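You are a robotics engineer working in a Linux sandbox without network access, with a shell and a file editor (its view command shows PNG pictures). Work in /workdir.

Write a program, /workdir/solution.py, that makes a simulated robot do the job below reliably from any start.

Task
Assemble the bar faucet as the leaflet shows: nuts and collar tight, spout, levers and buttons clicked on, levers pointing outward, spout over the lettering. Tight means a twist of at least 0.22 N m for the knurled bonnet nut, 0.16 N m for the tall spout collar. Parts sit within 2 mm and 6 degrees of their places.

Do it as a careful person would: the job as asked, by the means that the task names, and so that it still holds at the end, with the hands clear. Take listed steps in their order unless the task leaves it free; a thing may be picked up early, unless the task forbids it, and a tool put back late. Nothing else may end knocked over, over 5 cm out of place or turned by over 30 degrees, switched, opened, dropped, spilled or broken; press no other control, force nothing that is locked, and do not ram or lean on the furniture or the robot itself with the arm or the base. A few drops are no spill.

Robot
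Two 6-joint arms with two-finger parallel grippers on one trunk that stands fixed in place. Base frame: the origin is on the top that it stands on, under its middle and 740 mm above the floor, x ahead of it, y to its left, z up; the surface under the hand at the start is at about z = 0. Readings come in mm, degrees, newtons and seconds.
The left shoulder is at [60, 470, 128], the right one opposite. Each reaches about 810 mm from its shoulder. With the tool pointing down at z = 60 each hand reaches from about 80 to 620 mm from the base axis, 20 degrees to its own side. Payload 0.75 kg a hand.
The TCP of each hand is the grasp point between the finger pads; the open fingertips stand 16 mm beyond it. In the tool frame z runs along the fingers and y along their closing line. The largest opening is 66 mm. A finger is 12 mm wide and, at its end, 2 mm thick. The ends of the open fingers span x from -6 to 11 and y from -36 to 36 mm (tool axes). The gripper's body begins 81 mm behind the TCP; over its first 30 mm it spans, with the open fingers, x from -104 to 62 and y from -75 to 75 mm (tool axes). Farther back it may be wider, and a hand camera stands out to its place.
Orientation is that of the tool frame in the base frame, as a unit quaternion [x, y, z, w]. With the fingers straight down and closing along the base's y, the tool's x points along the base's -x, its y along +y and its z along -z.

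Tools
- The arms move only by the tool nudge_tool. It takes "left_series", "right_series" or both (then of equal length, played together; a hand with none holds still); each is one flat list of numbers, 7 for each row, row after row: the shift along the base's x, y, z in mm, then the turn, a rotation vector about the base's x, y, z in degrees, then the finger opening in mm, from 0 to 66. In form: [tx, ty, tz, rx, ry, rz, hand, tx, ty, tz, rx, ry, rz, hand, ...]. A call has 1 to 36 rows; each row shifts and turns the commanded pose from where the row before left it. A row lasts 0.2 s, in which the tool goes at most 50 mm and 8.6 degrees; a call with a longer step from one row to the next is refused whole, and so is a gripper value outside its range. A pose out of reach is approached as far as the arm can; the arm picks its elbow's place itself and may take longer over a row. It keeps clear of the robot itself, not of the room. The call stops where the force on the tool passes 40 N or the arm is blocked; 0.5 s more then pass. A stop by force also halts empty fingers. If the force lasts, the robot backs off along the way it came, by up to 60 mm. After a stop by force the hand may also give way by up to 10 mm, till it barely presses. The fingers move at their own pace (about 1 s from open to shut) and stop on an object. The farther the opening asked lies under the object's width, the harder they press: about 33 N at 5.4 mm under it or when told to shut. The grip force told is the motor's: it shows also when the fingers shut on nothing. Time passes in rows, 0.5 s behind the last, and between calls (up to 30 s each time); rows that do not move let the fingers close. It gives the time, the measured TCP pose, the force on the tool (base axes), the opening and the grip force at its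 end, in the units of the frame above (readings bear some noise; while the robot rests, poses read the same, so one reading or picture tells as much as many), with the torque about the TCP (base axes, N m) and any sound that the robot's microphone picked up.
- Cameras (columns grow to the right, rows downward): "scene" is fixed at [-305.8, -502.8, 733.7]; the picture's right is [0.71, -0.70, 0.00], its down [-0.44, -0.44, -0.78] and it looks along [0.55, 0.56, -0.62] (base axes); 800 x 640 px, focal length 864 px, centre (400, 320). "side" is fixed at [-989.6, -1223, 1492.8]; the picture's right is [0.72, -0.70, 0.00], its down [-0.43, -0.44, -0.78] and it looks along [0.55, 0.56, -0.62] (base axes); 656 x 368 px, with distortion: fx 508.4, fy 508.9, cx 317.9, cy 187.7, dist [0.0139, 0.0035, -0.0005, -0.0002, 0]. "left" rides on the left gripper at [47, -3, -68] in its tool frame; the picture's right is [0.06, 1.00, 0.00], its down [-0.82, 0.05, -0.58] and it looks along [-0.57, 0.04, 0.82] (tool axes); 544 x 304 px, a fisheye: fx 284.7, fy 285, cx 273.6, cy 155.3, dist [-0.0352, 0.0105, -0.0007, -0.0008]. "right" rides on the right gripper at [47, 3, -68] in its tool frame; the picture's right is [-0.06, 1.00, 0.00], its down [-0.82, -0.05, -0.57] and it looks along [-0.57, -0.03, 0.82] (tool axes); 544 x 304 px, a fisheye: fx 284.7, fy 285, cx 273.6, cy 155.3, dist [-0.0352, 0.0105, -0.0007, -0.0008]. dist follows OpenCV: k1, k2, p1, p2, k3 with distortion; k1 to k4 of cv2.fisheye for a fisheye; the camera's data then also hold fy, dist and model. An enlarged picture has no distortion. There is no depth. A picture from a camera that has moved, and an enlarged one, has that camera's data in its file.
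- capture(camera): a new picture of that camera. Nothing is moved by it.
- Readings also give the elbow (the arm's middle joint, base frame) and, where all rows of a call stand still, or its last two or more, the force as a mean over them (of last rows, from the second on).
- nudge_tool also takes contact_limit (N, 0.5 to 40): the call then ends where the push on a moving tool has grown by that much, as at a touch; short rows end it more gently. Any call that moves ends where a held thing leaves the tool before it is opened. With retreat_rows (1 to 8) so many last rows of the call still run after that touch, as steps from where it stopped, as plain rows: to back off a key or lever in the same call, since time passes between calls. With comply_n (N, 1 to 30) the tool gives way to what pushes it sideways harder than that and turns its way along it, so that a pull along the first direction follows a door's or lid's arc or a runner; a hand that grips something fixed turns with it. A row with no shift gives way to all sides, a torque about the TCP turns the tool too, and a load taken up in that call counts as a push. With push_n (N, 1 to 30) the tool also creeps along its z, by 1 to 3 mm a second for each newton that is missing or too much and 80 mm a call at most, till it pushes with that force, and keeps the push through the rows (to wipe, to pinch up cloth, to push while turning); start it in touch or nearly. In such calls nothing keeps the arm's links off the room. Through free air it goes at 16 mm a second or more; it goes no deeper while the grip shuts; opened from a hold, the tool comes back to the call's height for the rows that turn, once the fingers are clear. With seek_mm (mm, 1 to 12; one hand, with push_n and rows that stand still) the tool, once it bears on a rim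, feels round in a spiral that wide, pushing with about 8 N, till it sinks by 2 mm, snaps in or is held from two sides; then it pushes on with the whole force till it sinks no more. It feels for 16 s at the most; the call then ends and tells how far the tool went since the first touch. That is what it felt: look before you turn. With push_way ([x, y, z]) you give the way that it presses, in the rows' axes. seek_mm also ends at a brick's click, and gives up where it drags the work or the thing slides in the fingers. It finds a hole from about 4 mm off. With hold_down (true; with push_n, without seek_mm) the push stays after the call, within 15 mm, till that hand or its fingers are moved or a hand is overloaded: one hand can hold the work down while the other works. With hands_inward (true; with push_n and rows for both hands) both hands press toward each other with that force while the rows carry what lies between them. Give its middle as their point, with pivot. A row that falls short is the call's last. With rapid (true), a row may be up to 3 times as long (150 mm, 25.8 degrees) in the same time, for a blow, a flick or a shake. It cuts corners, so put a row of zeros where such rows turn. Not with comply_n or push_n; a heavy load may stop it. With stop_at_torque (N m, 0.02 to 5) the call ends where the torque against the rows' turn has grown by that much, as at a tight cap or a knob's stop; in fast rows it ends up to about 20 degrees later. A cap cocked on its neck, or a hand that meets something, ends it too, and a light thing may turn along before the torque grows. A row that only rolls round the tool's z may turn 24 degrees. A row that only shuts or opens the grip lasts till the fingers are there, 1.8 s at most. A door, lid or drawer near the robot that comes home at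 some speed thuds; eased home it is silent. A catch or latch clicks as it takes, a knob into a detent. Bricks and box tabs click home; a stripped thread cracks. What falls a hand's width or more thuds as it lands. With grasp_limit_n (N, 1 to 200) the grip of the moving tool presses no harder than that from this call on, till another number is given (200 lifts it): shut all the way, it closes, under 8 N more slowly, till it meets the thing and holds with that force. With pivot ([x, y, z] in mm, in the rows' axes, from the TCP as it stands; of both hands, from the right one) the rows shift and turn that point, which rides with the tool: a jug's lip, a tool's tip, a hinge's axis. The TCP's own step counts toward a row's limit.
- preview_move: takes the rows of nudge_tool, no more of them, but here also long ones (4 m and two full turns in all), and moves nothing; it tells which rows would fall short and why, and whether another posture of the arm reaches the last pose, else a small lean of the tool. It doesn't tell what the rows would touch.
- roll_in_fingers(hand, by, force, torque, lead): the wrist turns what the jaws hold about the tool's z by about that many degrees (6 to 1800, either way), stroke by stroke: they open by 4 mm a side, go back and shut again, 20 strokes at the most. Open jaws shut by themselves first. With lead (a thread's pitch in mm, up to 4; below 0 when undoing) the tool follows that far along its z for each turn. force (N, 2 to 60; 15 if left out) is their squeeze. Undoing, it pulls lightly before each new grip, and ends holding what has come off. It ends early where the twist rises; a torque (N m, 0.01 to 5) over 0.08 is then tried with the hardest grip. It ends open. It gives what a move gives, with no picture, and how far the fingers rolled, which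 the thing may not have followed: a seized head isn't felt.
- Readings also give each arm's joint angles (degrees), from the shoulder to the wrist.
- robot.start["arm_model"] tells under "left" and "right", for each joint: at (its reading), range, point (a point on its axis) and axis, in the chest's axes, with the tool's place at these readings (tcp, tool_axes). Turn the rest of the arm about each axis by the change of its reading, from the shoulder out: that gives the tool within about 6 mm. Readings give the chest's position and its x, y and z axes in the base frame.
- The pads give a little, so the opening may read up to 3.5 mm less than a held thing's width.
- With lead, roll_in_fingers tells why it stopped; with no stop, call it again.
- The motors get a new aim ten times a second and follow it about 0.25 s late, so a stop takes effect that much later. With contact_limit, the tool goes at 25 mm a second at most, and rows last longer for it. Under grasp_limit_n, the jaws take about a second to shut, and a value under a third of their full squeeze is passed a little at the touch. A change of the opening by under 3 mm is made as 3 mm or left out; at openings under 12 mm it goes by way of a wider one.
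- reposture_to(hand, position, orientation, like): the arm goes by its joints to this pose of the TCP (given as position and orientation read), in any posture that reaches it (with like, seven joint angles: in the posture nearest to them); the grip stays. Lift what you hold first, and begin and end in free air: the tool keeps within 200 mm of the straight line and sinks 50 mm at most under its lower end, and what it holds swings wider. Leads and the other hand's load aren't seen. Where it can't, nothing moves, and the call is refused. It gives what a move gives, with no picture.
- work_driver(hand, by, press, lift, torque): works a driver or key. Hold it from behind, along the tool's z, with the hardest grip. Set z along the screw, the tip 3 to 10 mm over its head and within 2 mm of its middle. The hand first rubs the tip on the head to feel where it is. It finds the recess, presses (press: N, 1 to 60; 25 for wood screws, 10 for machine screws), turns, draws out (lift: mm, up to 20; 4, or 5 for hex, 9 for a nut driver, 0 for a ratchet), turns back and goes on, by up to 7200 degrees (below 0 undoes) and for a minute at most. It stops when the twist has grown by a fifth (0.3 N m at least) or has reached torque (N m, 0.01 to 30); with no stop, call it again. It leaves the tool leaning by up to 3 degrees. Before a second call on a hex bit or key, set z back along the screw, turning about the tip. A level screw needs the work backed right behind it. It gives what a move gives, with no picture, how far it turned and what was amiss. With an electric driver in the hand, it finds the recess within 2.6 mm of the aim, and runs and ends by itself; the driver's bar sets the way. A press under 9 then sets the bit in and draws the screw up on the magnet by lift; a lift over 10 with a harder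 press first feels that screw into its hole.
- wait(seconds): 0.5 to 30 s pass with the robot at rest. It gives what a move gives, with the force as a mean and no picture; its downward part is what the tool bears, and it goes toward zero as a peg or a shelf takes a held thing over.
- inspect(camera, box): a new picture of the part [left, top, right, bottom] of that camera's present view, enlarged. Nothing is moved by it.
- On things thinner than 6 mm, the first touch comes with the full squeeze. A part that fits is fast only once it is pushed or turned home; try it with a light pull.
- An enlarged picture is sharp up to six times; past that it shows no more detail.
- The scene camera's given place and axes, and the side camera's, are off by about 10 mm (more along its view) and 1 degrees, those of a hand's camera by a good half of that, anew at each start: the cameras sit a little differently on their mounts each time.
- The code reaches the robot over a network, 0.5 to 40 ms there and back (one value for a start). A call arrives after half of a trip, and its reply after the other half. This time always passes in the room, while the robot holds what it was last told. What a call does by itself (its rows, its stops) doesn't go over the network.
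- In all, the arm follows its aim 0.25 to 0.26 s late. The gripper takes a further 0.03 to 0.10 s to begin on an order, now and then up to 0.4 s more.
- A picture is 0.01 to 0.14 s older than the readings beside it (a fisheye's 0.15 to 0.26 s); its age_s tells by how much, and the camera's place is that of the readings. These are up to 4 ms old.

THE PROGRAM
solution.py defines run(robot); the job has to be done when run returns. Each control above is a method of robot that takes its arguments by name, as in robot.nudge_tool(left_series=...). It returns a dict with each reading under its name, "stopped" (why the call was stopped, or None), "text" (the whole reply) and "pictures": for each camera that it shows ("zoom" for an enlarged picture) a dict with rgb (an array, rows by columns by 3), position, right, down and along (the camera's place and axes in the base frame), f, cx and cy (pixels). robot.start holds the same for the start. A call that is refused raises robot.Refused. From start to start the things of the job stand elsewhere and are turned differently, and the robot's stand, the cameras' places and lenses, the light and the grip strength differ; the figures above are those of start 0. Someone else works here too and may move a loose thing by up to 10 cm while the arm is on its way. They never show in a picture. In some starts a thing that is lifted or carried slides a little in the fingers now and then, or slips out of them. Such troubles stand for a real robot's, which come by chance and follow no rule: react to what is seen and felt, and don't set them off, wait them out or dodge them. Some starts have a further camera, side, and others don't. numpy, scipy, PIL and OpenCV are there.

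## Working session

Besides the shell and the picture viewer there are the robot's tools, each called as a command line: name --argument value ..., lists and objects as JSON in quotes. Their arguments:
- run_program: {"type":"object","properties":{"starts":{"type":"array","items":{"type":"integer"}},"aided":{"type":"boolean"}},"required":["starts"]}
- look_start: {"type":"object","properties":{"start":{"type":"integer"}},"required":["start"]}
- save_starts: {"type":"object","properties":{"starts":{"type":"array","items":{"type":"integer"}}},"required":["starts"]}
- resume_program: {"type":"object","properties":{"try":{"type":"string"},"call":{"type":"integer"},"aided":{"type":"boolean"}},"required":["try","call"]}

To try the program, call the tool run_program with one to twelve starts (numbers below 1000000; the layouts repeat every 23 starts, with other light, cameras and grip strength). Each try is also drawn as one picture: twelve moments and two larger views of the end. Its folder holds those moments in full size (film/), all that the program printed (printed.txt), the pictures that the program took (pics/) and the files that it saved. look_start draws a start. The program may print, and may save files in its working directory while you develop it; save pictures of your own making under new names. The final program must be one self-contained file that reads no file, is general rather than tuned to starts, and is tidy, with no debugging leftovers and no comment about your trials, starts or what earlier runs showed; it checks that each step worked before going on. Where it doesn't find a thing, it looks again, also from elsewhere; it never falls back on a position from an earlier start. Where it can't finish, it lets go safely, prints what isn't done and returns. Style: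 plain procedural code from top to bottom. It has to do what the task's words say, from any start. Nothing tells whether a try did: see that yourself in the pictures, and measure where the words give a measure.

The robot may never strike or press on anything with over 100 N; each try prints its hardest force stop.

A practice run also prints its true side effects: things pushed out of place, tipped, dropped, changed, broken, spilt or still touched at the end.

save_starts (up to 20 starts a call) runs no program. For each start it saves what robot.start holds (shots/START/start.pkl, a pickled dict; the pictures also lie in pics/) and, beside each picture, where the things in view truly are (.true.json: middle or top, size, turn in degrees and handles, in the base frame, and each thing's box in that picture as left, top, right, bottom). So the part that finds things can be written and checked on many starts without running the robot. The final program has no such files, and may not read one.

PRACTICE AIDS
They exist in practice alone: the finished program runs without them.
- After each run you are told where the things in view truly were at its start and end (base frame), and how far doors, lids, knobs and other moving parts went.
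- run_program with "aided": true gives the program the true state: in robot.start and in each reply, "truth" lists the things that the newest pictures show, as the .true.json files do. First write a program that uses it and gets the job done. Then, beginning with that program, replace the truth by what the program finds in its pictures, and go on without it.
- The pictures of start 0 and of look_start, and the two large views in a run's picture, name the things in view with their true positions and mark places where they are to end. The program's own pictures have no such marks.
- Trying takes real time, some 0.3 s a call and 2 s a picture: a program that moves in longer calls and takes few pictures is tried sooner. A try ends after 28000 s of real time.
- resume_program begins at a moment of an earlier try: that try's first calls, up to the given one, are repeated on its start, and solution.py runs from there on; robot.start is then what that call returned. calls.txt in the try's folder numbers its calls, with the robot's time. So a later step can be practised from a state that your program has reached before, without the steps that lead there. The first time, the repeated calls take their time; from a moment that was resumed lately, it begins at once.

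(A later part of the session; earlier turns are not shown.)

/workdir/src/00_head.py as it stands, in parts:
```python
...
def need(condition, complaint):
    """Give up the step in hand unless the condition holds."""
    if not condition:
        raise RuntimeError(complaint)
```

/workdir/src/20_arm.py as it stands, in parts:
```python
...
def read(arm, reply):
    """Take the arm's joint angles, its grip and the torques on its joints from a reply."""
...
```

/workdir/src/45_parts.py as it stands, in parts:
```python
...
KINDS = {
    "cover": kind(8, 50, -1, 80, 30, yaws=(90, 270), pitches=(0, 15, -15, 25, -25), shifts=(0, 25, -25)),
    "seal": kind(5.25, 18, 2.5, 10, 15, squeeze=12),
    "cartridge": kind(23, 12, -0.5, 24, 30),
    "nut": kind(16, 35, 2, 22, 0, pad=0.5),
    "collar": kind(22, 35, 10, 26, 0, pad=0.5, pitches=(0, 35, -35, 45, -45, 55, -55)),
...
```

```bash
cd /workdir && cat src/70_handle.py src/80_mount.py
```

```text
# ---------------------------------------------------------------- picking up and setting down

STEEPEST = 58


def in_axes(rotation, covariance):
    both = np.kron(np.eye(2), rotation)
    return both @ covariance @ both.T


def middle_of(part):
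    return apply(part.pose, KINDS[part.kind].middle)


def sight_part(arm, part, covariance, earlier=()):
    """Look at a loose part and correct its pose; gives the picture, or None where the part is not seen."""
    view = look(arm, middle_of(part), KINDS[part.kind].reach + 22)
    found = fit([view], MODELS[part.kind], part.pose, covariance)
    if found is None or found.score < 0.3:
        return None
    part.pose = refine([*earlier, view], MODELS[part.kind], found.pose, part.pose, covariance).pose
    return view


def sight_held(arm):
    """Look how the part lies between the fingers."""
    part, tool = arm.held, tool_pose(arm)
    need(arm.width > KINDS[part.kind].width - 6, f"the {part.kind} is not between the fingers")
    view = look(arm, apply(tool, part.in_hand[:3, 3]), KINDS[part.kind].reach + 22)
    doubt = in_axes(tool[:3, :3], np.diag(np.r_[2.5, 0.5, 2.5, np.radians([1, 4, 2])] ** 2))
    found = fit([view], MODELS[part.kind], view.tool @ part.in_hand, doubt)
    need(found and found.score > 0.25, f"the {part.kind} is not seen between the fingers")
    part.in_hand = inverse(view.tool) @ found.pose


def ease(arm, tree, goal, hand, offset):
    """The cost of going to a tool pose from some way off; infinite where there is no room."""
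    room, height = room_at(arm, tree, goal, hand)
    if room > 2 and height > 1.5:
        room = min(room, room_at(arm, tree, pose(offset) @ goal, hand)[0], 22)
        if room > 2:
            joints = joints_for(arm, pose(offset) @ goal) / DEGREE
            return 150 / room + 0.04 * abs(joints[5]) + 0.05 * abs(joints[3]) + 0.2 * max(50 - joints[ELBOW], 0)
    return np.inf


def opening_for(part):
    return min(KINDS[part.kind].width + 20, WIDE_OPEN)


def way_in(part, goal):
    """From where the hand comes to grip a part: from above, but to the spout from under its arch."""
    return -60 * goal[:3, 2] if part.kind == "spout" else 38 * UP


def grips(arm, part, frame):
    """The grips that the arm has room for on a part that lies so, best first: tool poses in the part's axes."""
    spec, up = KINDS[part.kind], frame[2, :3]
    tree, hand = obstacles(arm.job, but=part), hand_balls(opening_for(part))
    yaws, pitches, choices, own = spec.yaws, spec.pitches, [], cKDTree(surface(MODELS[part.kind], pose()))
    if up[2] < np.cos(10 * DEGREE) and yaws is ANY_WAY:
        yaws = np.degrees(np.arctan2(up[1], up[0])) + np.array([0, 180])
        pitches = sorted({*pitches, *range(-180, 180, 15)})
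    for yaw, pitch, shift in product(yaws, pitches, spec.shifts):
        hold = spec.hold * np.clip(2 * np.cos(pitch * DEGREE), -1, 1)
        grip = pose((0, shift, hold), about("z", yaw) @ about("y", pitch) @ DOWN) @ pose(-spec.pinch)
        steepness = angle_between(-grip[:3, 2], up)
        if steepness < STEEPEST and (own.query(apply(grip, HAND_BALLS[:, :3]))[0] > HAND_BALLS[:, 3] + 8).all():
            cost = ease(arm, tree, frame @ grip, hand, way_in(part, frame @ grip)) + 0.5 * abs(pitch) + 0.3 * abs(shift) + 0.2 * steepness
            choices.append(Record(cost=cost + 40 * (abs(pitch) > STEEPEST), pose=grip, slant=abs(pitch)))
    return sorted((choice for choice in choices if choice.cost < np.inf), key=lambda choice: choice.cost)


def ways_down(arm, tree, frame, yaws, part, in_hand, over):
    """The costs and yaws at which a part, held so, can be brought down to the frame, best first."""
    hand = hand_balls(KINDS[part.kind].width + 12)
    return sorted((ease(arm, tree, twisted(frame, np.eye(6)[5] * yaw * DEGREE) @ inverse(in_hand), hand, UP * over), yaw) for yaw in yaws)


def pick(arm, part, grip):
    spec, offset = KINDS[part.kind], way_in(part, part.pose @ grip)
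    arm.opening = opening_for(part)
    travel(arm, pose(offset) @ part.pose @ grip)
    first = sight_part(arm, part, spread(3, 1.5, 1.5, 3))
    need(first, f"the {part.kind} is no longer there")
    lower(arm, pose(unit(offset) * (min(spec.half - spec.hold, 8) + 8)) @ part.pose @ grip, spec.pinch, 2.5, unit(offset))
    need(sight_part(arm, part, spread(1.5, 1.2, 1.5, 2), [first]), f"the {part.kind} is no longer there")
    lower(arm, part.pose @ grip, spec.pinch, 1.3, unit(offset))
    set_fingers(arm, 0, grasp_limit_n=spec.squeeze)
    part.in_hand = inverse(tool_pose(arm)) @ part.pose
    part.in_hand[1, 3] -= apply(part.in_hand, apply(grip, spec.pinch))[1]
    need(abs(arm.width - spec.width + 1) < 4, f"the fingers missed the {part.kind}")
    arm.held, arm.job.loose = part, [other for other in arm.job.loose if other is not part]
    if part.kind == "spout":
        move(arm, pose(part.pose[:3, 2] * 60) @ tool_pose(arm), 8)
    else:
        rise(arm, 35)
    sight_held(arm)


def let_go(arm):
    part, arm.held = arm.held, None
    set_fingers(arm, arm.width + 13)
    if part.kind == "spout":
        move(arm, pose(way_in(part, tool_pose(arm))) @ tool_pose(arm), 15)
    else:
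        rise(arm, 50 if part.kind == "cover" else 35)


def free_place(arm, part, grip, reachers):
    """A pose on the bare table, within the reach of these arms, where a part gripped so can be stood upright
    or else be laid ready for that; or None."""
    job, spec, in_hand, rest = arm.job, KINDS[part.kind], inverse(grip.pose), np.eye(3)
    if grip.slant > STEEPEST:
        rest = DOWN @ in_hand[:3, :3]
        lean = np.degrees(np.arctan2(rest[0, 2], rest[2, 2]))
        rest = about("y", np.copysign(90, lean) - lean) @ rest
    tree, height = obstacles(job, but=part), -surface(MODELS[part.kind], pose(rotation=rest))[:, 2].min()
    places = np.array([(x, y, height) for x in range(110, 460, 15) for y in range(-300, 301, 15)], float)
    room = tree.query(places)[0] - spec.reach
    for step in ring(spec.reach + 15, 0, count=8)[:, :3]:
        room -= 100 * (floor_at(job, places + step) > 0)
    span = np.max([np.hypot(*(places - other.pivots[0])[:, :2].T) for other in reachers], 0)
    merit = np.minimum(room, 55) - 0.5 * np.maximum(span - 500, 0) - 0.03 * np.linalg.norm(places - job.body[:3, 3], axis=1)
    for index in np.argsort(-merit)[:60:4]:
        for cost, yaw in ways_down(arm, tree, pose(places[index], rest), ANY_WAY[::2], part, in_hand, 30)[:8]:
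            place = pose(places[index], about("z", yaw) @ rest)
            if cost < 30 and room[index] > 15 and (grip.slant < STEEPEST or any(
                    then.slant < STEEPEST and then.cost < 55 for then in grips(arm, part, place))):
                return place
    return None


def set_down(arm, place):
    part = arm.held
    travel(arm, raised(place @ inverse(part.in_hand), 28))
    sight_held(arm)
    lower(arm, raised(place @ inverse(part.in_hand), -0.5), part.in_hand[:3, 3], 4)
    part.pose = pose((*apply(tool_pose(arm), part.in_hand[:3, 3])[:2], place[2, 3]), place[:3, :3])
    let_go(arm)
    arm.job.loose.append(part)


def mounting_way(arm, spot, part, in_hand):
    """The cost and the yaw of mounting a part that is held so."""
    tree, frame = obstacles(arm.job, but=part, port=spot.y), arm.job.body @ pose((0, spot.y, spot.height))
    return ways_down(arm, tree, frame, spot.yaws, part, in_hand, spot.entry - spot.height + 22)[0]


def plan_for(job, part, spot, arms):
    """An arm and a grip with which the part can be mounted, or else also a place to stand it for a better grip."""
    options = sorted(((grip.cost, index, grip, arm) for arm in arms for index, grip in enumerate(grips(arm, part, part.pose))),
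                     key=lambda option: option[:2])
    direct = [(cost + mounting_way(arm, spot, part, inverse(grip.pose))[0], arm, grip.pose, None)
              for cost, _, grip, arm in [option for option in options if option[2].slant <= KINDS[part.kind].slant][:8]]
    if any(choice[0] < 90 for choice in direct):
        return min(direct, key=lambda choice: choice[0])[1:]
    mounter = min(job.arms, key=lambda arm: np.linalg.norm(apply(job.body, (0, spot.y, 0)) - arm.pivots[0]))
    for _, _, grip, arm in options[:6]:
        place = free_place(arm, part, grip, [arm, mounter])
        if place is not None:
            return arm, grip.pose, place
    need(False, f"there is no room to grip the {part.kind}")


def fetch(job, spot):
    """Get the part for a spot into a hand that can mount it."""
    for _ in range(4):
        part = find(job, spot)
        arm = plan_for(job, part, spot, job.arms)[0]
        make_way_for(arm)
        arm.opening = WIDE_OPEN
        travel(arm, viewpoint(arm, middle_of(part), 140 + KINDS[part.kind].reach))
        need(sight_part(arm, part, spread(6, 2, 3, 5)), f"the {part.kind} is no longer there")
        _, grip, place = plan_for(job, part, spot, [arm])
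        pick(arm, part, grip)
        if place is None:
            return arm
        set_down(arm, place)
    need(False, f"the {spot.kind} could not be brought into reach")

# ---------------------------------------------------------------- mounting

THREAD_PITCH = 1.5
THREAD_TURN = 1080
# The twist to be read at the wrist: what the task asks for, the wrist's own friction and a margin.
TIGHT = {"nut": 0.38, "collar": 0.32}
FINGERTIP = np.array([3.5, 0, 15])


def assembly(job):
    return joined([BARE_BODY] + [placed(MODELS[spot.kind], spot.seat) for spot in job.mounted if spot.kind != "seal"])


def sight_body(arm):
    job = arm.job
    view = look(arm, apply(job.body, (0, 0, -10)), 120)
    if arm.held:
        mask_out(view, MODELS[arm.held.kind], view.tool @ arm.held.in_hand)
    for doubt in (spread(2, 1, 0.2, 1), spread(10, 1, 0.2, 4)):
        found = fit([view], assembly(job), job.body, doubt)
        if found and found.score > 0.38:
            job.body = found.pose
            return
    need(False, "the tap body is not where it was")


def held_at(arm):
    """The held part's pose in the tap body's axes."""
    return inverse(arm.job.body) @ tool_pose(arm) @ arm.held.in_hand


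def goal_at(arm, spot, height):
    """The tool pose that holds the part over its spot at this height."""
    return arm.job.body @ raised(spot.seat, height - spot.height) @ inverse(arm.held.in_hand)


def foot(part):
    return apply(part.in_hand, (0, 0, -KINDS[part.kind].half))


def bring_over(arm, spot):
    cost, yaw = mounting_way(arm, spot, arm.held, arm.held.in_hand)
    need(cost < np.inf, f"there is no room to mount the {spot.kind}")
    spot.seat = pose((0, spot.y, spot.height), about("z", yaw))
    travel(arm, goal_at(arm, spot, spot.entry + 22))
    sight_held(arm)
    sight_body(arm)
    lower(arm, goal_at(arm, spot, spot.entry + 4), foot(arm.held), 0.8)


def sink(arm, spot, height, step=6):
    """Go down toward a height in short steps till the part is there or is held up; gives the height it got to."""
    now, stalls = held_at(arm)[2, 3], 0
    while now > height + 1 and stalls < 2:
        aim = max(height, now - step)
        inch(arm, goal_at(arm, spot, aim), foot(arm.held))
        before, now = now, held_at(arm)[2, 3]
        stalls = stalls + 1 if before - now < 0.25 * (before - aim) else 0
    return now


def wound(arm):
    """How far the wrist has rolled clockwise, in degrees."""
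    return arm.joints[5] / DEGREE * np.sign(arm.axes[5] @ arm.home[:3, 2])


def twist(arm):
    """The torque with which the wrist turns its load clockwise."""
    return -arm.torques[5] * np.sign(arm.axes[5] @ arm.home[:3, 2])


def regrip(arm, spot):
    """Open the fingers, wind the wrist back and take hold of the part on its spot again."""
    spec = KINDS[spot.kind]
    set_fingers(arm, spec.width + 13)
    arm.held = None
    roll(arm, -160 - wound(arm), 22)
    sight_body(arm)
    for _ in range(4):
        yaw = np.degrees(np.arctan2(*-tool_pose(arm)[1::-1, 0]))
        goal = pose(apply(arm.job.body @ spot.seat, (0, 0, spec.hold)), about("z", yaw) @ DOWN) @ pose(-spec.pinch)
        error = miss(arm, goal, spec.pinch)
        if np.hypot(*error[:2]) < 1 and abs(error[2]) < 3 and angle_between(tool_pose(arm)[:3, 2], -UP) < 1.2:
            break
        inch(arm, goal, spec.pinch)
    set_fingers(arm, 0, grasp_limit_n=200)
    need(abs(arm.width - spec.width + 1) < 3, f"the fingers missed the {spot.kind}")


def screw_down(arm, spot):
    """Turn a nut or the collar down its thread, stroke by stroke, and then tight."""
    turned, target = 0, TIGHT[spot.kind]
    while turned < THREAD_TURN + 500:
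        regrip(arm, spot)
        bear_down(arm, 10)
        start, stopped = wound(arm), False
        if turned < THREAD_TURN - 70:
            stopped = roll(arm, min(165 - start, THREAD_TURN - 60 - turned), 12, stop_at_torque=0.2)["stopped"]
        if not stopped and wound(arm) < 130:
            stopped = roll(arm, 135 - wound(arm), 3, stop_at_torque=0.1)["stopped"]
        tight = 0
        if stopped:
            bear_down(arm, 10)
            while tight < 2 and wound(arm) < 166 and twist(arm) < target + 0.2:
                roll(arm, 1.2, 8)
                tight = tight + 1 if twist(arm) > target else 0
            tight = twist(arm) > target
            roll(arm, -1, 8)
        turned += wound(arm) - start
        spot.seat[2, 3] = spot.height + THREAD_PITCH * max(THREAD_TURN - turned, 0) / 360
        bear_down(arm, 0)
        if tight:
            return turned
    need(False, f"the {spot.kind} does not come tight")


def press_home(arm, spot, snaps):
    """Push down ever harder till the part is heard to snap in."""
    for force in (10, 15, 20, 24, 27, 27):
        if arm.job.snaps == snaps:
            bear_down(arm, force)
    bear_down(arm, 0)
    return arm.job.snaps > snaps


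def touch_top(arm, spot, depth):
    """Set the shut fingertips on a part that sits on its spot, so far under its top."""
    set_fingers(arm, 0, grasp_limit_n=200)
    top = apply(arm.job.body, (0, spot.y, spot.height + KINDS[spot.kind].half - depth + 1))
    lower(arm, pose(top, tool_pose(arm)[:3, :3]) @ pose(-FINGERTIP), FINGERTIP, 1.5)
```

```bash
cd /workdir && cat dev/harness.py dev/xlib.py dev/x7.py dev/off.py dev/sv.py tr
```

```text
# ======== dev harness
import pickle, time as _time, os, traceback
LOG=Record(calls=0,views=[],tag='',t0=_time.time(),fits=[],reply=None,verbose=False)
np.set_printoptions(precision=2,suppress=True,linewidth=170)
_plain=('left_','right_','time_s','chest','left joints','right joints','stops so')
def _spy(robot):
    def wrap(name):
        f=getattr(robot,name)
        def g(**k):
            r=f(**k); LOG.calls+=1
            if 'truth' in r: LOG.truth=r['truth']
            if 'time_s' in r and 'left_position' in r: LOG.reply=r
            if name not in('capture','inspect','preview_move'):
                odd=[l for l in r['text'].split('\n') if l and not l.startswith(_plain)]
                if odd: print('   #%d'%LOG.calls,LOG.tag,' | '.join(odd).replace('; the commanded pose is now the measured one','')[:200])
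            return r
        return g
    return Record(start=robot.start,Refused=robot.Refused,**{n:wrap(n) for n in('nudge_tool','capture','inspect','preview_move','roll_in_fingers','wait','reposture_to')})
_make_view=make_view
def make_view(arm,picture):
    v=_make_view(arm,picture); v.index=len(LOG.views)
    LOG.views.append(dict(tag=LOG.tag,call=LOG.calls,side=arm.side,width=arm.width,joints=arm.joints.copy(),offsets=arm.offsets.copy(),mount=arm.mount.copy(),png=cv2.imencode('.png',picture['rgb'],[cv2.IMWRITE_PNG_COMPRESSION,1])[1],pic={k:x for k,x in picture.items() if k!='rgb'}))
    return v
_fit=fit
def fit(views,model,guess,cov,*a,**k):
    t=_time.process_time(); f=_fit(views,model,guess,cov,*a,**k)
    LOG.fits.append(dict(tag=LOG.tag,views=[v.index for v in views],model=model,guess=guess,cov=cov,found=f,cpu=_time.process_time()-t)); return f
def scene(job,name,box=None):
    p=job.robot.inspect(camera='scene',box=box)['pictures']['zoom'] if box else job.robot.capture(camera='scene')['pictures']['scene']
    cv2.imwrite('s_%03d_%s.png'%(LOG.calls,name),p['rgb'][...,::-1])
def scene_at(job,name,place,radius=90):
    p=job.start['pictures']['scene']; q=apply(inverse(camera_pose(p)),place); u=q[:2]/q[2]*p['f']+[p['cx'],p['cy']]; h=radius*p['f']/q[2]
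    u=np.clip(u,[h*1.25,h],[800-h*1.25,640-h]); scene(job,name,[int(x) for x in(u[0]-h*1.25,u[1]-h,u[0]+h*1.25,u[1]+h)])
def save_state(job,name):
    robot=job.robot; job.robot=None; pickle.dump((job,LOG.calls),open('state_%s.pkl'%name,'wb')); job.robot=robot; print('STATE',name,'call',LOG.calls)
def load_state(robot,path):
    job,LOG.calls=pickle.load(open('/workdir/runs/'+path,'rb')); job.robot=robot
    if 'left_position' not in robot.start: robot.start=robot.wait(seconds=.5)
    for a in job.arms: read(a,robot.start)
    return job
_run=globals().get('run')
def run(robot):
    try: (globals().get('experiment') or _run)(_spy(robot))
    except Exception: print(traceback.format_exc())
    finally:
        print('calls',LOG.calls,'real %.0f'%(_time.time()-LOG.t0),'cpu %.0f'%_time.process_time())
        pickle.dump(dict(start=robot.start,views=LOG.views,fits=LOG.fits,extra=getattr(LOG,'extra',None)),open('log.pkl','wb'))
NAMES={'cover':'cover','seal':'seal','cartridge':'cartridge','nut':'nut','collar':'collar','lever':'lever','button':'button','gooseneck':'spout'}
def true_things(start):
    import json,glob
    seen={}
    for f in glob.glob('/workdir/shots/%d/pics/*.true.json'%(start%23)):
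        for t in json.load(open(f))['things']: seen[t['name'],tuple(t['centre'])]=t
    return list(seen.values())
def this_start(): return int(os.getcwd().split('start')[-1])
def part_from_truth(t):
    n=t['name']; c=np.array(t['centre']); R=about('z',t['yaw']); ks=[k for w,k in NAMES.items() if w in n and 'board' not in n]
    if not ks: return None
    kind=ks[0]; P=pose(c,R); colour=None
    if kind=='cover': P=pose(c,about('z',t['yaw']+90))
    if kind=='lever': colour=n.split()[0]; P=pose(c,about('z',t['yaw']+180*(colour=='red')))@pose((-24.5,0,0))
    if kind=='collar' and t['tilt']>45: P=pose(c,R@about('y',90))
    if kind=='spout': P=pose((c[0]+44,c[1],54),about('z',t['yaw']+90))
    return Record(kind=kind,pose=P,truth=t,name=n,colour=colour)
def world_from_truth(job,things):
    job.slabs=[]; job.loose=[p for p in map(part_from_truth,things) if p]
    y,z=np.meshgrid(np.arange(-210,211,10.),np.arange(0,300,10.)); job.fixtures=[np.c_[(485+z*.42).ravel(),y.ravel(),z.ravel()]]
    job.fixtures.append(surface(make_model([ring(55,60)],[post(55,0,120)]),pose()))
    for t in things:
        c=t['centre']
        if 'board' in t['name']: job.slabs.append(Record(pose=pose((c[0],c[1],10),about('z',t['yaw'])),half=np.array([110,125.])))
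        if 'gooseneck' in t['name']: job.slabs.append(Record(pose=pose((c[0]+44,c[1],54)),half=np.array([22,22.])))
    b=sorted([p for p in job.loose if p.kind=='button'],key=lambda p:-p.pose[1,3])
    for p,c in zip(b,('red','blue')): p.colour=c
def st(a,t=''):
    T=tool_pose(a); extra=''
    if a.held is not None: P=held_at(a); extra='part %s tilt %.1f'%(P[:3,3].round(1),angle_between(P[:3,2],UP))
    else: extra='tool %s'%(inverse(a.job.body)@T)[:3,3].round(1)
    print('  ',LOG.calls,t,extra,'w',a.width,'tq',a.torques.round(1),'Fz',LOG.reply[a.side+'_ft_force'][2])
def true_of(job,spot):
    job.robot.capture(camera='scene'); T=getattr(LOG,'truth',[]); B=[t for t in T if 'body' in t['name']]
    if not B: return
    B=body_at(*B[0]['centre'][:2],(B[0]['yaw']+90)*DEGREE); out=[]
    for t in T:
        p=part_from_truth(t)
        if p and p.kind==spot.kind:
            c=apply(inverse(B),t['centre'])
            if abs(c[1]-spot.y)<45 and abs(c[0])<60: out.append('%s yaw %d tilt %d'%(c.round(1),t['yaw'],t['tilt']))
    print('   TRUE',spot.name,out,'body',B[:2,3],round(np.degrees(np.arctan2(B[1,0],B[0,0]))))
def find(job,spot):
    c=[p for p in job.loose if p.kind==spot.kind and p.colour==spot.colour]; need(c,'none left'); here=apply(job.body,(0,spot.y*4,0))
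    job.last=min(c,key=lambda p:np.linalg.norm(p.pose[:3,3]-here)); return job.last
def refind(job):
    p=job.last; C=[]
    for cam in('scene','left','right'):
        job.robot.capture(camera=cam); C+=[q for q in map(part_from_truth,LOG.truth) if q and q.kind==p.kind and q.colour in(None,p.colour)]
    C=[q for q in C if np.linalg.norm(q.pose[:2,3]-job.body[:2,3])>70 and all(o is p or o.kind!=p.kind or np.linalg.norm(o.pose[:3,3]-q.pose[:3,3])>22 for o in job.loose)]
    p.done=0
    if C: p.pose=min(C,key=lambda q:np.linalg.norm(q.pose[:3,3]-p.pose[:3,3])).pose
    if p.truth['tilt']>10 and p.kind!='collar': p.wide=1
    if not any(o is p for o in job.loose): job.loose.append(p)
def begin(robot):
    job=Record(robot=robot,start=robot.start,snaps=0,mounted=[],body=body_at(290,0,0)); job.arms=[make_arm(job,s) for s in('left','right')]
    world_from_truth(job,true_things(this_start())); LOG.tag='cal'; seen=[]
    for a in job.arms: make_way_for(a); seen.append(calibrate(a))
    agreed=np.mean(seen,0); job.body=body_at(*agreed)
    for a,s in zip(job.arms,seen): rebase(a,s,agreed)
    print('shifts',[a.shift for a in job.arms]); save_state(job,'cal'); return job
def resume(robot,path):
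    job=load_state(robot,path); job.start=pickle.load(open('/workdir/shots/%d/start.pkl'%(this_start()%23),'rb')); return job
def get(job,spot):
    for k in range(4):
        LOG.tag='get '+spot.kind
        try: a=fetch(job,spot); print(spot.name,a.side,'in hand',a.held.in_hand[:3,3],a.held.in_hand[:3,2]); LOG.tag='put '+spot.kind; return a
        except RuntimeError as e:
            print('TROUBLE',LOG.calls,e)
            for a in job.arms:
                if tool_pose(a)[2,3]<120: set_fingers(a,max(a.width+15,a.opening)); a.held=None; q=a.joints+a.offsets; follow(a,straight_path(a,q,lifted(a,q,tool_pose(a)[2,3]+50)))
                a.held=None
            refind(job)
    raise SystemError
S=PORT_SPACING; Z=np.zeros(6)
_mv=make_view
def make_view(arm,picture):
    v=_mv(arm,picture); LOG.views[-1]['shift']=arm.shift.copy(); return v
_sp=sight_part
def sight_part(arm,part,cov,earlier=()):
    if part.kind=='collar' and abs(part.pose[2,2])<.5 and not getattr(part,'done',0):
        v=look(arm,part.pose[:3,3],48); F=[fit([v],MODELS['collar'],pose(part.pose[:3,3],about('z',y)@about('y',90)),spread(4,1,1,12)) for y in range(0,360,30)]
        f=max(filter(None,F),key=lambda f:f.score); part.pose=f.pose; part.done=1; print('collar',np.array([f.score for f in F if f]))
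    if part.kind!="collar" and part.truth["tilt"]>10 and cov[0,0]>30 and not getattr(part,"tdone",0): cov=spread(5,2,14,5)
    if part.kind=='spout' and not getattr(part,'done',0): part.pose=part.pose@pose((1,0,0),about('y',-3.3)); part.done=1
    return _sp(arm,part,cov,earlier)
def s2(a,t): T=inverse(a.job.body)@tool_pose(a); print('  ',LOG.calls,t,'roll %.1f tw %.2f'%(wound(a),twist(a)),'pinch',apply(T,(.5,0,12)).round(1),'tilt %.1f'%angle_between(T[:3,2],-UP),'sq',a.squeeze,'w',a.width)
_bd=bear_down
def bear_down(a,F):
    r=_bd(a,F)
    if 'press' in LOG.tag: T=inverse(a.job.body)@tool_pose(a); print('   bear',F,'tip',apply(T,FINGERTIP).round(1),'tilt %.1f'%angle_between(T[:3,2],-UP),'F',LOG.reply[a.side+'_ft_force'])
    return r
def sweep(job):
    LOG.tag='sweep'; done=set()
    for a in job.arms:
        make_way_for(a); a.opening=66
        for az in np.linspace(4,-87,8)*a.outward:
            out=about('z',az)[:,0]; g=pose((*(a.pivots[0]+360*out)[:2],255),about('z',az-90*a.outward)@DOWN)
            LOG.tag='sweep'; travel(a,g); v=look(a)
            for i,p in enumerate(job.loose):
                u=project(v,middle_of(p))
                if i not in done and 60<u[0]<484 and 18<u[1]<108: LOG.tag='zoom %d %s'%(i,p.kind); look(a,middle_of(p),45 if p.kind not in('cover','spout','lever') else 100); done.add(i)
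    print('not zoomed',[p.name for i,p in enumerate(job.loose) if i not in done])
def experiment(robot):
    job=begin(robot); sweep(job)
    if this_start() not in(0,2): return
    for spot in leaflet_steps():
        a=get(job,spot); k=spot.kind; snaps=job.snaps
        bring_over(a,spot)
        if k=='spout': st(a,'hover'); sight_held(a); st(a); scene_at(job,'stem',apply(job.body,(0,0,40)),50)
        if k=='cover': sink(a,spot,spot.height,10); let_go(a)
        elif k=='seal': sink(a,spot,2); let_go(a)
        elif k=='cartridge': sink(a,spot,8); let_go(a)
        elif k in('nut','collar'):
            sink(a,spot,spot.height+4.5,8); spot.seat[2,3]+=4.5; job.mounted.append(spot); print('turned',screw_down(a,spot)); job.mounted.pop(); set_fingers(a,48); rise(a,35)
        elif k=='spout':
            sink(a,spot,spot.height); st(a,'sunk'); true_of(job,spot); LOG.tag='press'; print(press_home(a,spot,snaps)); let_go(a)
        else:
            sink(a,spot,spot.height+1.5); st(a,'sunk'); let_go(a); true_of(job,spot); LOG.tag='press'; touch_top(a,spot,5 if k=='lever' else 0); print(press_home(a,spot,snaps)); rise(a,35)
        job.mounted.append(spot); true_of(job,spot)
        if k in('cover','seal','cartridge'): continue
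        LOG.tag='check '+k; a.opening=66; travel(a,viewpoint(a,apply(job.body,(0,spot.y,spot.height)),140 if k!='spout' else 260)); look(a,apply(job.body,(0,spot.y,spot.height)),50 if k!='spout' else 140)
    scene_at(job,k,job.body[:3,3]+[0,0,60],130)
    for a in job.arms: park(a)
import pickle,glob,sys,time
sys.path.insert(0,'dev')
from plot import *
exec(''.join(open(f).read() for f in sorted(glob.glob('src/*.py'))))
np.set_printoptions(precision=2,suppress=True,linewidth=170)
def fake_job(start):
    job=Record(robot=Record(start=start)); job.arms=[make_arm(job,s) for s in('left','right')]; return job
def draw(v,model,frame,im=None,col=(0,255,0),sc=1,gamma=.75,all=False):
    if im is None: im=cv2.resize((255*(v.rgb[...,::-1]/255.)**gamma).astype(np.uint8),None,fx=sc,fy=sc,interpolation=cv2.INTER_CUBIC if sc>1 else cv2.INTER_AREA)
    if model is not None and frame is not None:
        px=project(v,visible_edges(v,model,frame)[:,:3]) if all else edges_in_picture(v,model,frame)[1]
        for u in (px+.5)*sc-.5:
            if abs(u).max()<4000: cv2.circle(im,(int(u[0]*16),int(u[1]*16)),12,col,-1,cv2.LINE_AA,4)
    return im
def text(im,t,y=12): cv2.putText(im,t,(3,y),0,0.45,(0,255,255),1,cv2.LINE_AA); return im
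def open_run(run):
    D=pickle.load(open(glob.glob('runs/%s/log.pkl'%run)[0],'rb')); D['job']=fake_job(D['start']) if 'left' in D['start'].get('pictures',{}) else fake_job(pickle.load(open('shots/%d/start.pkl'%(int(run.split('start')[1])%23),'rb'))); return D
def get_view(D,i,cal=None):
    e=D['views'][i]; a=D['job'].arms[e['side']=='right']; a.joints=e['joints']; a.width=e['width']; a.offsets,a.mount=cal or (e['offsets'],e['mount'])
    d=e.get('shift',np.zeros(3))-a.shift; a.shift=a.shift+d; a.pivots=a.pivots+d; a.home=pose(d)@a.home
    v=make_view(a,{**e['pic'],'rgb':cv2.imdecode(e['png'],1)}); v.arm=a; v.tag=e['tag']; v.index=i; return v
def show_fit(D,f,sc=1,k=-1):
    v=get_view(D,f['views'][k]); 
    if 'fing' in f['tag'] or len(f['model'].edges)==84: v.mask[:]=0
    im=draw(v,f['model'],f['found'] and f['found'].pose,sc=sc)
    return text(im,'%d %s %s'%(v.index,f['tag'],f['found'] and '%.2f n%d'%(f['found'].score,f['found'].count)))
# montage of a run's views: sv.py run [first [last]] ; draws the fits made on them
exec(open('dev/off.py').read())
import os
D=open_run(sys.argv[1]); N=len(D['views']); sel=eval(sys.argv[2]) if len(sys.argv)>2 else range(N); S=int(sys.argv[3]) if len(sys.argv)>3 else 300; ims=[]
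if isinstance(sel,str): sel=[i for i,e in enumerate(D['views']) if sel in e['tag']]
for i in sel:
    v=get_view(D,i%N); im=draw(v,None,None); t='%d #%d %s'%(i%N,D['views'][i]['call'],v.tag)
    for f in D['fits']:
        if i%N==f['views'][-1] and f['found']: draw(v,f['model'],f['found'].pose,im); t+=' %.2f'%f['found'].score
    ims.append(text(cv2.resize(im,(S,S*im.shape[0]//im.shape[1]),interpolation=cv2.INTER_AREA),t))
if len(sys.argv)<=4:
  for f in sorted(glob.glob('runs/%s/s_*.png'%sys.argv[1])): ims.append(text(cv2.resize(cv2.imread(f)[:,80:720],(S,S),interpolation=cv2.INTER_AREA),os.path.basename(f)))
grid(ims,max(1,1500//S),'m0.png')
#!/bin/bash
cd /workdir; d=$(ls -d runs/* | tail -1); cat $d/printed.txt | head -${1:-200}
```

```bash
cd /workdir && python - <<'E'
s=open('src/70_handle.py').read()
s=s.replace("""for cost, _, grip, arm in [option for option in options if option[2].slant <= KINDS[part.kind].slant][:8]]
    if any(choice[0] < 90 for choice in direct):""","""for cost, _, grip, arm in [option for option in options if option[2].slant <= KINDS[part.kind].slant][:14]]
    if any(choice[0] < (np.inf if part.kind == "spout" else 90) for choice in direct):""")
s=s.replace("""    mounter = min(job.arms""","""    need(part.kind != "spout", "there is no room to grip the spout")
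    mounter = min(job.arms""")
open('src/70_handle.py','w').write(s)
E
./mk "dev/xlib.py dev/x7.py"
```

```text
(no output)
```

run_program --starts '[0,2,1,3,4,5]' --aided true

```text
start 0: the program ran to its end; ended at 1108 s after 772 calls; force stops 0; side effects: none; picture: runs/028_start0/film.png
truly, at the start (base frame, mm): brass tap body middle [248.0, 7.0, 36.0], turned -88.0 degrees; chrome deck cover middle [385.0, 316.0, 18.0], turned 154.0 degrees; seat seal middle [196.0, 168.0, 15.0], turned 162.0 degrees; seat seal middle [324.0, 412.0, 5.0], turned 70.0 degrees; seat seal middle [429.0, 202.0, 5.0], turned 35.0 degrees; valve cartridge middle [263.0, 320.0, 33.0], turned -92.0 degrees; valve cartridge middle [151.0, -26.0, 23.0], turned 173.0 degrees; knurled bonnet nut middle [394.0, 91.0, 16.0], turned -113.0 degrees; knurled bonnet nut middle [290.0, -369.0, 21.0], turned 11.0 degrees; tall spout collar middle [325.0, -207.0, 28.0], turned 54.0 degrees; red banded lever middle [260.0, -202.0, 24.0], turned -90.0 degrees; blue banded lever middle [193.0, -230.0, 24.0], turned -5.0 degrees; index button middle [380.0, -165.0, 16.0], turned -90.0 degrees; index button middle [380.0, -225.0, 16.0], turned -90.0 degrees; gooseneck spout middle [325.0, -310.0, 100.0], turned -90.0 degrees; spout parts board middle [285.0, -240.0, 27.0], turned -90.0 degrees
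truly, at the end (base frame, mm): brass tap body middle [245.0, 10.0, 36.0], turned -87.0 degrees; chrome deck cover middle [245.0, 11.0, 44.0], turned 93.0 degrees; seat seal middle [242.0, 61.0, 51.0], turned 154.0 degrees; valve cartridge middle [243.0, 61.0, 80.0], turned -129.0 degrees; valve cartridge middle [248.0, -40.0, 80.0], turned -130.0 degrees; knurled bonnet nut middle [242.0, 61.0, 70.0], turned -160.0 degrees; knurled bonnet nut middle [247.0, -40.0, 70.0], turned 158.0 degrees; tall spout collar middle [245.0, 10.0, 76.0], turned -82.0 degrees; red banded lever middle [240.0, 86.0, 101.0], turned -85.0 degrees; blue banded lever middle [249.0, -65.0, 101.0], turned -87.0 degrees; index button middle [242.0, 61.0, 116.0], turned 153.0 degrees; index button middle [247.0, -40.0, 116.0], turned -77.0 degrees; gooseneck spout middle [204.0, 7.0, 146.0], turned -86.0 degrees; spout parts board middle [284.0, -240.0, 27.0], turned -90.0 degrees; valve parts board middle [272.0, 274.0, 5.0], turned -92.0 degrees; leaflet middle [568.0, -3.0, 133.0], turned -91.0 degrees
t port ['[-0.1 75.1 29. ] yaw -85 tilt 0'] body [245.  11.] 3
the blue lever at the cold port right in hand [ 3.83 -0.06 13.11] [-0. -0. -1.]
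   622 sunk part [  0.4 -51.3  31.1] tilt 0.1 w 27.0 tq [-0.7 -1.5 -2.6  0.   0.2  0. ] Fz 7.5
   TRUE the blue lever at the cold port ['[  0.  -76.1  31. ] yaw -87 tilt 0'] body [245.  11.] 3
   bear 10 tip [ -0.1 -51.   40.1] tilt 1.7 F [3.4, 7.4, 15.9]
   bear 15 tip [ -0.  -51.2  40. ] tilt 1.7 F [3.0, 3.7, 18.0]
   #633 press heard: snap
   bear 20 tip [ -0.  -51.2  39.3] tilt 1.7 F [7.6, 16.0, 27.4]
   bear 0 tip [ -1.3 -51.9  40.3] tilt 1.3 F [-4.1, -12.1, -7.5]
True
   TRUE the blue lever at the cold port ['[  0.  -76.1  29. ] yaw -87 tilt 0'] body [245.  11.] 3
the red button at the hot port left in hand [ 3.22 -0.22 15.91] [ 0.03 -0.01 -1.  ]
   679 sunk part [-0.2 51.  46.5] tilt 0.3 w 14.5 tq [-0.2 -1.4 -1.7  0.1  0.4  0. ] Fz 6.1
   TRUE the red button at the hot port ['[-0.4 50.1 45. ] yaw 153 tilt 0'] body [245.  11.] 3
   #688 press heard: snap
   bear 10 tip [-0.6 51.7 50.4] tilt 0.7 F [6.1, -11.5, 20.2]
   bear 0 tip [-0.5 51.7 50.6] tilt 0.7 F [0.5, -2.2, -1.7]
True
   TRUE the red button at the hot port ['[ 0.6 50.  44. ] yaw 153 tilt 0'] body [245.  11.] 3
the blue button at the cold port right in hand [ 2.72 -0.07 15.72] [ 0.02  0.   -1.  ]
   715 sunk part [  0.1 -50.6  46.7] tilt 0.5 w 14.5 tq [-0.3 -0.3 -1.8 -0.   0.4  0. ] Fz 5.9
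   TRUE the blue button at the cold port ['[  0.3 -51.1  45. ] yaw -77 tilt 0'] body [245.  11.] 3
   #724 press heard: snap
   bear 10 tip [  0.5 -50.4  50.3] tilt 0.9 F [1.6, 2.5, 16.8]
   bear 0 tip [ -0.6 -52.2  50.3] tilt 0.6 F [-2.6, -6.4, -1.3]
True
   TRUE the blue button at the cold port ['[  0.3 -51.1  44. ] yaw -77 tilt 0'] body [245.  11.] 3
the spout at the middle port right in hand [-9.26 -0.02 22.15] [ 0.75 -0.   -0.66]
   747 hover part [ 0.6 -0.1 75.4] tilt 0.3 w 12.9 tq [ 0.4 -1.3 -1.8 -0.1  0.4 -0.1] Fz 6.0
   748  part [ 0.6 -0.1 75.5] tilt 0.3 w 12.9 tq [ 0.4 -1.3 -1.8 -0.1  0.4 -0.1] Fz 6.0
   760 sunk part [ 0.6  0.  28.7] tilt 0.3 w 12.9 tq [-1.7 -3.4 -0.5  0.1 -0.1  0. ] Fz 6.2
   TRUE the spout at the middle port ['[-42.1  -0.8  75. ] yaw -87 tilt 0'] body [245.  11.] 3
   #762 press heard: snap
   bear 10 tip [ 1.3  1.9 41.4] tilt 48.7 F [11.2, 17.2, 19.0]
   bear 0 tip [ 1.   2.1 41. ] tilt 49.0 F [3.1, 2.7, -2.4]
True
   TRUE the spout at the middle port ['[-41.1  -0.9  74. ] yaw -86 tilt 0'] body [245.  10.] 3
calls 772 real 995 cpu 73

start 2: the program ran to its end; ended at 218 s after 170 calls; force stops 0; side effects: tap seal1 is still touched; tap seal1 does not stay where it was left; picture: runs/028_start2/film.png
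truly, at the start (base frame, mm): brass tap body middle [275.0, -40.0, 36.0], turned -90.0 degrees; chrome deck cover middle [112.0, 312.0, 8.0], turned -114.0 degrees; seat seal middle [173.0, 56.0, 5.0], turned -58.0 degrees; seat seal middle [366.0, 9.0, 5.0], turned -154.0 degrees; seat seal middle [205.0, 381.0, 5.0], turned -103.0 degrees; valve cartridge middle [275.0, 255.0, 33.0], turned -90.0 degrees; valve cartridge middle [365.0, 79.0, 23.0], turned 113.0 degrees; knurled bonnet nut middle [409.0, -87.0, 16.0], turned -84.0 degrees; knurled bonnet nut middle [230.0, -431.0, 16.0], turned -109.0 degrees; tall spout collar middle [66.0, -298.0, 18.0], turned -33.0 degrees; red banded lever middle [260.0, -252.0, 24.0], turned -90.0 degrees; blue banded lever middle [97.0, -197.0, 14.0], turned -142.0 degrees; index button middle [380.0, -215.0, 16.0], turned -90.0 degrees; index button middle [380.0, -275.0, 16.0], turned -90.0 degrees; gooseneck spout middle [325.0, -360.0, 100.0], turned -90.0 degrees; spout parts board middle [285.0, -290.0, 27.0], turned -90.0 degrees
truly, at the end (base frame, mm): brass tap body middle [286.0, -53.0, 36.0], turned -84.0 degrees; chrome deck cover middle [285.0, -42.0, 72.0], turned 97.0 degrees; seat seal middle [280.0, 0.0, 78.0], turned -105.0 degrees; seat seal middle [285.0, -52.0, 109.0], turned -99.0 degrees; seat seal middle [205.0, 381.0, 5.0], turned -103.0 degrees; valve cartridge middle [275.0, 255.0, 33.0], turned -90.0 degrees; valve cartridge middle [365.0, 79.0, 23.0], turned 113.0 degrees; knurled bonnet nut middle [409.0, -87.0, 16.0], turned -84.0 degrees; knurled bonnet nut middle [230.0, -431.0, 16.0], turned -109.0 degrees; tall spout collar middle [66.0, -298.0, 18.0], turned -33.0 degrees; red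 banded lever middle [260.0, -252.0, 24.0], turned -90.0 degrees; blue banded lever middle [97.0, -197.0, 14.0], turned -142.0 degrees; index button middle [380.0, -215.0, 16.0], turned -90.0 degrees; index button middle [380.0, -275.0, 16.0], turned -90.0 degrees; gooseneck spout middle [325.0, -360.0, 100.0], turned -90.0 degrees; leaflet middle [559.0, -33.0, 133.0], turned -91.0 degrees
shifts [array([1.95, 2.03, 0.  ]), array([-1.88, -2.03,  0.  ])]
STATE cal call 48
not zoomed []
the cover at the middle port left in hand [ 3.78  0.07 13.44] [ 0.47  0.01 -0.88]
   TRUE the cover at the middle port ['[ 0.3 12.   0. ] yaw 97 tilt 7'] body [286. -53.] 6
the seal at the hot port left in hand [ 3.1   0.13 13.62] [ 0.    0.01 -1.  ]
   TRUE the seal at the hot port ['[-0.4 53.3  6. ] yaw -105 tilt 53'] body [286. -53.] 6
the seal at the middle port right in hand [ 2.87  0.27 10.7 ] [ 0.   -0.01 -1.  ]
Traceback (most recent call last):
  File "solution.py", line 1308, in run
    try: (globals().get('experiment') or _run)(_spy(robot))
         ~~~~~~~~~~~~~~~~~~~~~~~~~~~~~~~~~~~~~^^^^^^^^^^^^^
  File "solution.py", line 1421, in experiment
    bring_over(a,spot)
    ~~~~~~~~~~^^^^^^^^
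  File "solution.py", line 1181, in bring_over
    sight_body(arm)
    ~~~~~~~~~~^^^^^
  File "solution.py", line 1158, in sight_body
    need(False, "the tap body is not where it was")
    ~~~~^^^^^^^^^^^^^^^^^^^^^^^^^^^^^^^^^^^^^^^^^^^
  File "solution.py", line 23, in need
    raise RuntimeError(complaint)
RuntimeError: the tap body is not where it was

calls 170 real 191 cpu 20

start 1: the program ran to its end; ended at 154 s after 143 calls; force stops 0; side effects: none; picture: runs/028_start1/film.png
truly, at the start (base frame, mm): brass tap body middle [330.0, -1.0, 36.0], turned -88.0 degrees; chrome deck cover middle [370.0, 246.0, 18.0], turned 180.0 degrees; seat seal middle [206.0, 30.0, 5.0], turned 147.0 degrees; seat seal middle [163.0, 113.0, 5.0], turned -106.0 degrees; seat seal middle [219.0, 141.0, 10.0], turned 35.0 degrees; valve cartridge middle [320.0, 307.0, 33.0], turned -88.0 degrees; valve cartridge middle [197.0, 231.0, 23.0], turned 9.0 degrees; knurled bonnet nut middle [172.0, -284.0, 16.0], turned 8.0 degrees; knurled bonnet nut middle [479.0, -336.0, 16.0], turned 156.0 degrees; tall spout collar middle [211.0, -47.0, 18.0], turned 13.0 degrees; red banded lever middle [310.0, -202.0, 24.0], turned -90.0 degrees; blue banded lever middle [163.0, -136.0, 14.0], turned -160.0 degrees; index button middle [430.0, -165.0, 16.0], turned -90.0 degrees; index button middle [430.0, -225.0, 16.0], turned -90.0 degrees; gooseneck spout middle [375.0, -310.0, 100.0], turned -90.0 degrees; valve parts board middle [332.0, 263.0, 5.0], turned -88.0 degrees
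truly, at the end (base frame, mm): brass tap body middle [330.0, -1.0, 36.0], turned -88.0 degrees; chrome deck cover middle [370.0, 246.0, 18.0], turned 180.0 degrees; seat seal middle [206.0, 30.0, 5.0], turned 147.0 degrees; seat seal middle [163.0, 113.0, 5.0], turned -106.0 degrees; seat seal middle [219.0, 141.0, 10.0], turned 35.0 degrees; valve cartridge middle [320.0, 307.0, 33.0], turned -88.0 degrees; valve cartridge middle [197.0, 231.0, 23.0], turned 9.0 degrees; knurled bonnet nut middle [172.0, -284.0, 16.0], turned 8.0 degrees; knurled bonnet nut middle [479.0, -336.0, 16.0], turned 156.0 degrees; tall spout collar middle [211.0, -47.0, 18.0], turned 13.0 degrees; red banded lever middle [310.0, -202.0, 24.0], turned -90.0 degrees; blue banded lever middle [163.0, -136.0, 14.0], turned -160.0 degrees; index button middle [430.0, -165.0, 16.0], turned -90.0 degrees; index button middle [430.0, -225.0, 16.0], turned -90.0 degrees; gooseneck spout middle [375.0, -310.0, 100.0], turned -90.0 degrees; valve parts board middle [332.0, 263.0, 5.0], turned -88.0 degrees
shifts [array([-11.8 ,   0.84,   0.  ]), array([ 3.39, -0.98,  0.  ])]
STATE cal call 94
not zoomed []
calls 143 real 145 cpu 12

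start 3: the program ran to its end; ended at 99 s after 97 calls; force stops 0; side effects: none; picture: runs/028_start3/film.png
truly, at the start (base frame, mm): brass tap body middle [307.0, 2.0, 36.0], turned -90.0 degrees; chrome deck cover middle [476.0, 299.0, 17.0], turned -165.0 degrees; seat seal middle [319.0, 453.0, 5.0], turned -105.0 degrees; seat seal middle [336.0, 125.0, 5.0], turned -64.0 degrees; seat seal middle [174.0, 137.0, 5.0], turned -140.0 degrees; valve cartridge middle [335.0, 301.0, 33.0], turned -88.0 degrees; valve cartridge middle [189.0, 183.0, 23.0], turned 129.0 degrees; knurled bonnet nut middle [253.0, -408.0, 16.0], turned 57.0 degrees; knurled bonnet nut middle [517.0, -249.0, 16.0], turned 47.0 degrees; tall spout collar middle [172.0, -251.0, 18.0], turned -53.0 degrees; red banded lever middle [310.0, -202.0, 24.0], turned -90.0 degrees; blue banded lever middle [166.0, -366.0, 14.0], turned -148.0 degrees; index button middle [430.0, -165.0, 16.0], turned -90.0 degrees; index button middle [430.0, -225.0, 16.0], turned -90.0 degrees; gooseneck spout middle [375.0, -310.0, 100.0], turned -90.0 degrees; spout parts board middle [335.0, -240.0, 27.0], turned -90.0 degrees
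truly, at the end (base frame, mm): brass tap body middle [307.0, 2.0, 36.0], turned -90.0 degrees; chrome deck cover middle [476.0, 299.0, 17.0], turned -165.0 degrees; seat seal middle [319.0, 453.0, 5.0], turned -105.0 degrees; seat seal middle [336.0, 125.0, 5.0], turned -64.0 degrees; seat seal middle [174.0, 137.0, 5.0], turned -140.0 degrees; valve cartridge middle [335.0, 301.0, 33.0], turned -88.0 degrees; valve cartridge middle [189.0, 183.0, 23.0], turned 129.0 degrees; knurled bonnet nut middle [253.0, -408.0, 16.0], turned 57.0 degrees; knurled bonnet nut middle [517.0, -249.0, 16.0], turned 47.0 degrees; tall spout collar middle [172.0, -251.0, 18.0], turned -53.0 degrees; red banded lever middle [310.0, -202.0, 24.0], turned -90.0 degrees; blue banded lever middle [166.0, -366.0, 14.0], turned -148.0 degrees; index button middle [430.0, -165.0, 16.0], turned -90.0 degrees; index button middle [430.0, -225.0, 16.0], turned -90.0 degrees; gooseneck spout middle [375.0, -310.0, 100.0], turned -90.0 degrees; valve parts board middle [347.0, 256.0, 5.0], turned -88.0 degrees
shifts [array([ 0.39, -1.56,  0.  ]), array([-6.45,  1.6 ,  0.  ])]
STATE cal call 48
not zoomed []
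calls 97 real 95 cpu 7

start 4: the program ran to its end; ended at 98 s after 97 calls; force stops 0; side effects: none; picture: runs/028_start4/film.png
truly, at the start (base frame, mm): brass tap body middle [321.0, 10.0, 36.0], turned -92.0 degrees; chrome deck cover middle [490.0, 291.0, 15.0], turned -21.0 degrees; seat seal middle [175.0, 429.0, 5.0], turned 40.0 degrees; seat seal middle [212.0, 1.0, 5.0], turned 53.0 degrees; seat seal middle [278.0, 378.0, 9.0], turned -145.0 degrees; valve cartridge middle [325.0, 305.0, 33.0], turned -90.0 degrees; valve cartridge middle [398.0, 154.0, 33.0], turned 80.0 degrees; knurled bonnet nut middle [329.0, -371.0, 16.0], turned 30.0 degrees; knurled bonnet nut middle [213.0, -68.0, 16.0], turned -81.0 degrees; tall spout collar middle [232.0, -382.0, 18.0], turned -175.0 degrees; red banded lever middle [310.0, -202.0, 24.0], turned -90.0 degrees; blue banded lever middle [452.0, 47.0, 14.0], turned -118.0 degrees; index button middle [430.0, -165.0, 16.0], turned -90.0 degrees; index button middle [430.0, -225.0, 16.0], turned -90.0 degrees; gooseneck spout middle [375.0, -310.0, 100.0], turned -90.0 degrees; spout parts board middle [335.0, -240.0, 27.0], turned -90.0 degrees
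truly, at the end (base frame, mm): brass tap body middle [321.0, 10.0, 36.0], turned -92.0 degrees; chrome deck cover middle [490.0, 291.0, 15.0], turned -21.0 degrees; seat seal middle [175.0, 429.0, 5.0], turned 40.0 degrees; seat seal middle [212.0, 1.0, 5.0], turned 53.0 degrees; seat seal middle [278.0, 378.0, 9.0], turned -145.0 degrees; valve cartridge middle [325.0, 305.0, 33.0], turned -90.0 degrees; valve cartridge middle [398.0, 154.0, 33.0], turned 80.0 degrees; knurled bonnet nut middle [329.0, -371.0, 16.0], turned 30.0 degrees; knurled bonnet nut middle [213.0, -68.0, 16.0], turned -81.0 degrees; tall spout collar middle [232.0, -382.0, 18.0], turned -175.0 degrees; red banded lever middle [310.0, -202.0, 24.0], turned -90.0 degrees; blue banded lever middle [452.0, 47.0, 14.0], turned -118.0 degrees; index button middle [430.0, -165.0, 16.0], turned -90.0 degrees; index button middle [430.0, -225.0, 16.0], turned -90.0 degrees; gooseneck spout middle [375.0, -310.0, 100.0], turned -90.0 degrees; valve parts board middle [335.0, 260.0, 5.0], turned -90.0 degrees
shifts [array([-0.81, -2.18,  0.  ]), array([-3.82,  2.19,  0.  ])]
STATE cal call 48
not zoomed []
calls 97 real 100 cpu 7

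start 5: the program ran to its end; ended at 129 s after 120 calls; force stops 0; side effects: none; picture: runs/028_start5/film.png
truly, at the start (base frame, mm): brass tap body middle [289.0, -30.0, 36.0], turned -94.0 degrees; chrome deck cover middle [408.0, 286.0, 18.0], turned 12.0 degrees; seat seal middle [39.0, 163.0, 5.0], turned -63.0 degrees; seat seal middle [363.0, 205.0, 15.0], turned -74.0 degrees; seat seal middle [96.0, 144.0, 5.0], turned -64.0 degrees; valve cartridge middle [281.0, 260.0, 33.0], turned -89.0 degrees; valve cartridge middle [133.0, 319.0, 23.0], turned -15.0 degrees; knurled bonnet nut middle [173.0, -247.0, 26.0], turned -48.0 degrees; knurled bonnet nut middle [141.0, -186.0, 21.0], turned 172.0 degrees; tall spout collar middle [458.0, -302.0, 18.0], turned 89.0 degrees; red banded lever middle [260.0, -252.0, 24.0], turned -90.0 degrees; blue banded lever middle [460.0, -380.0, 14.0], turned -32.0 degrees; index button middle [380.0, -215.0, 16.0], turned -90.0 degrees; index button middle [380.0, -275.0, 16.0], turned -90.0 degrees; gooseneck spout middle [325.0, -360.0, 100.0], turned -90.0 degrees; valve parts board middle [292.0, 215.0, 5.0], turned -89.0 degrees
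truly, at the end (base frame, mm): brass tap body middle [289.0, -30.0, 36.0], turned -94.0 degrees; chrome deck cover middle [408.0, 286.0, 18.0], turned 12.0 degrees; seat seal middle [39.0, 163.0, 5.0], turned -63.0 degrees; seat seal middle [363.0, 205.0, 15.0], turned -74.0 degrees; seat seal middle [96.0, 144.0, 5.0], turned -64.0 degrees; valve cartridge middle [281.0, 260.0, 33.0], turned -89.0 degrees; valve cartridge middle [133.0, 319.0, 23.0], turned -15.0 degrees; knurled bonnet nut middle [173.0, -247.0, 26.0], turned -48.0 degrees; knurled bonnet nut middle [141.0, -186.0, 21.0], turned 172.0 degrees; tall spout collar middle [458.0, -302.0, 18.0], turned 89.0 degrees; red banded lever middle [260.0, -252.0, 24.0], turned -90.0 degrees; blue banded lever middle [460.0, -380.0, 14.0], turned -32.0 degrees; index button middle [380.0, -215.0, 16.0], turned -90.0 degrees; gooseneck spout middle [325.0, -360.0, 100.0], turned -90.0 degrees; valve parts board middle [292.0, 215.0, 5.0], turned -89.0 degrees; spout parts board middle [285.0, -290.0, 27.0], turned -90.0 degrees
shifts [array([ 5.13, -1.8 ,  0.  ]), array([13.43,  1.97,  0.  ])]
STATE cal call 71
not zoomed []
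calls 120 real 124 cpu 9
```

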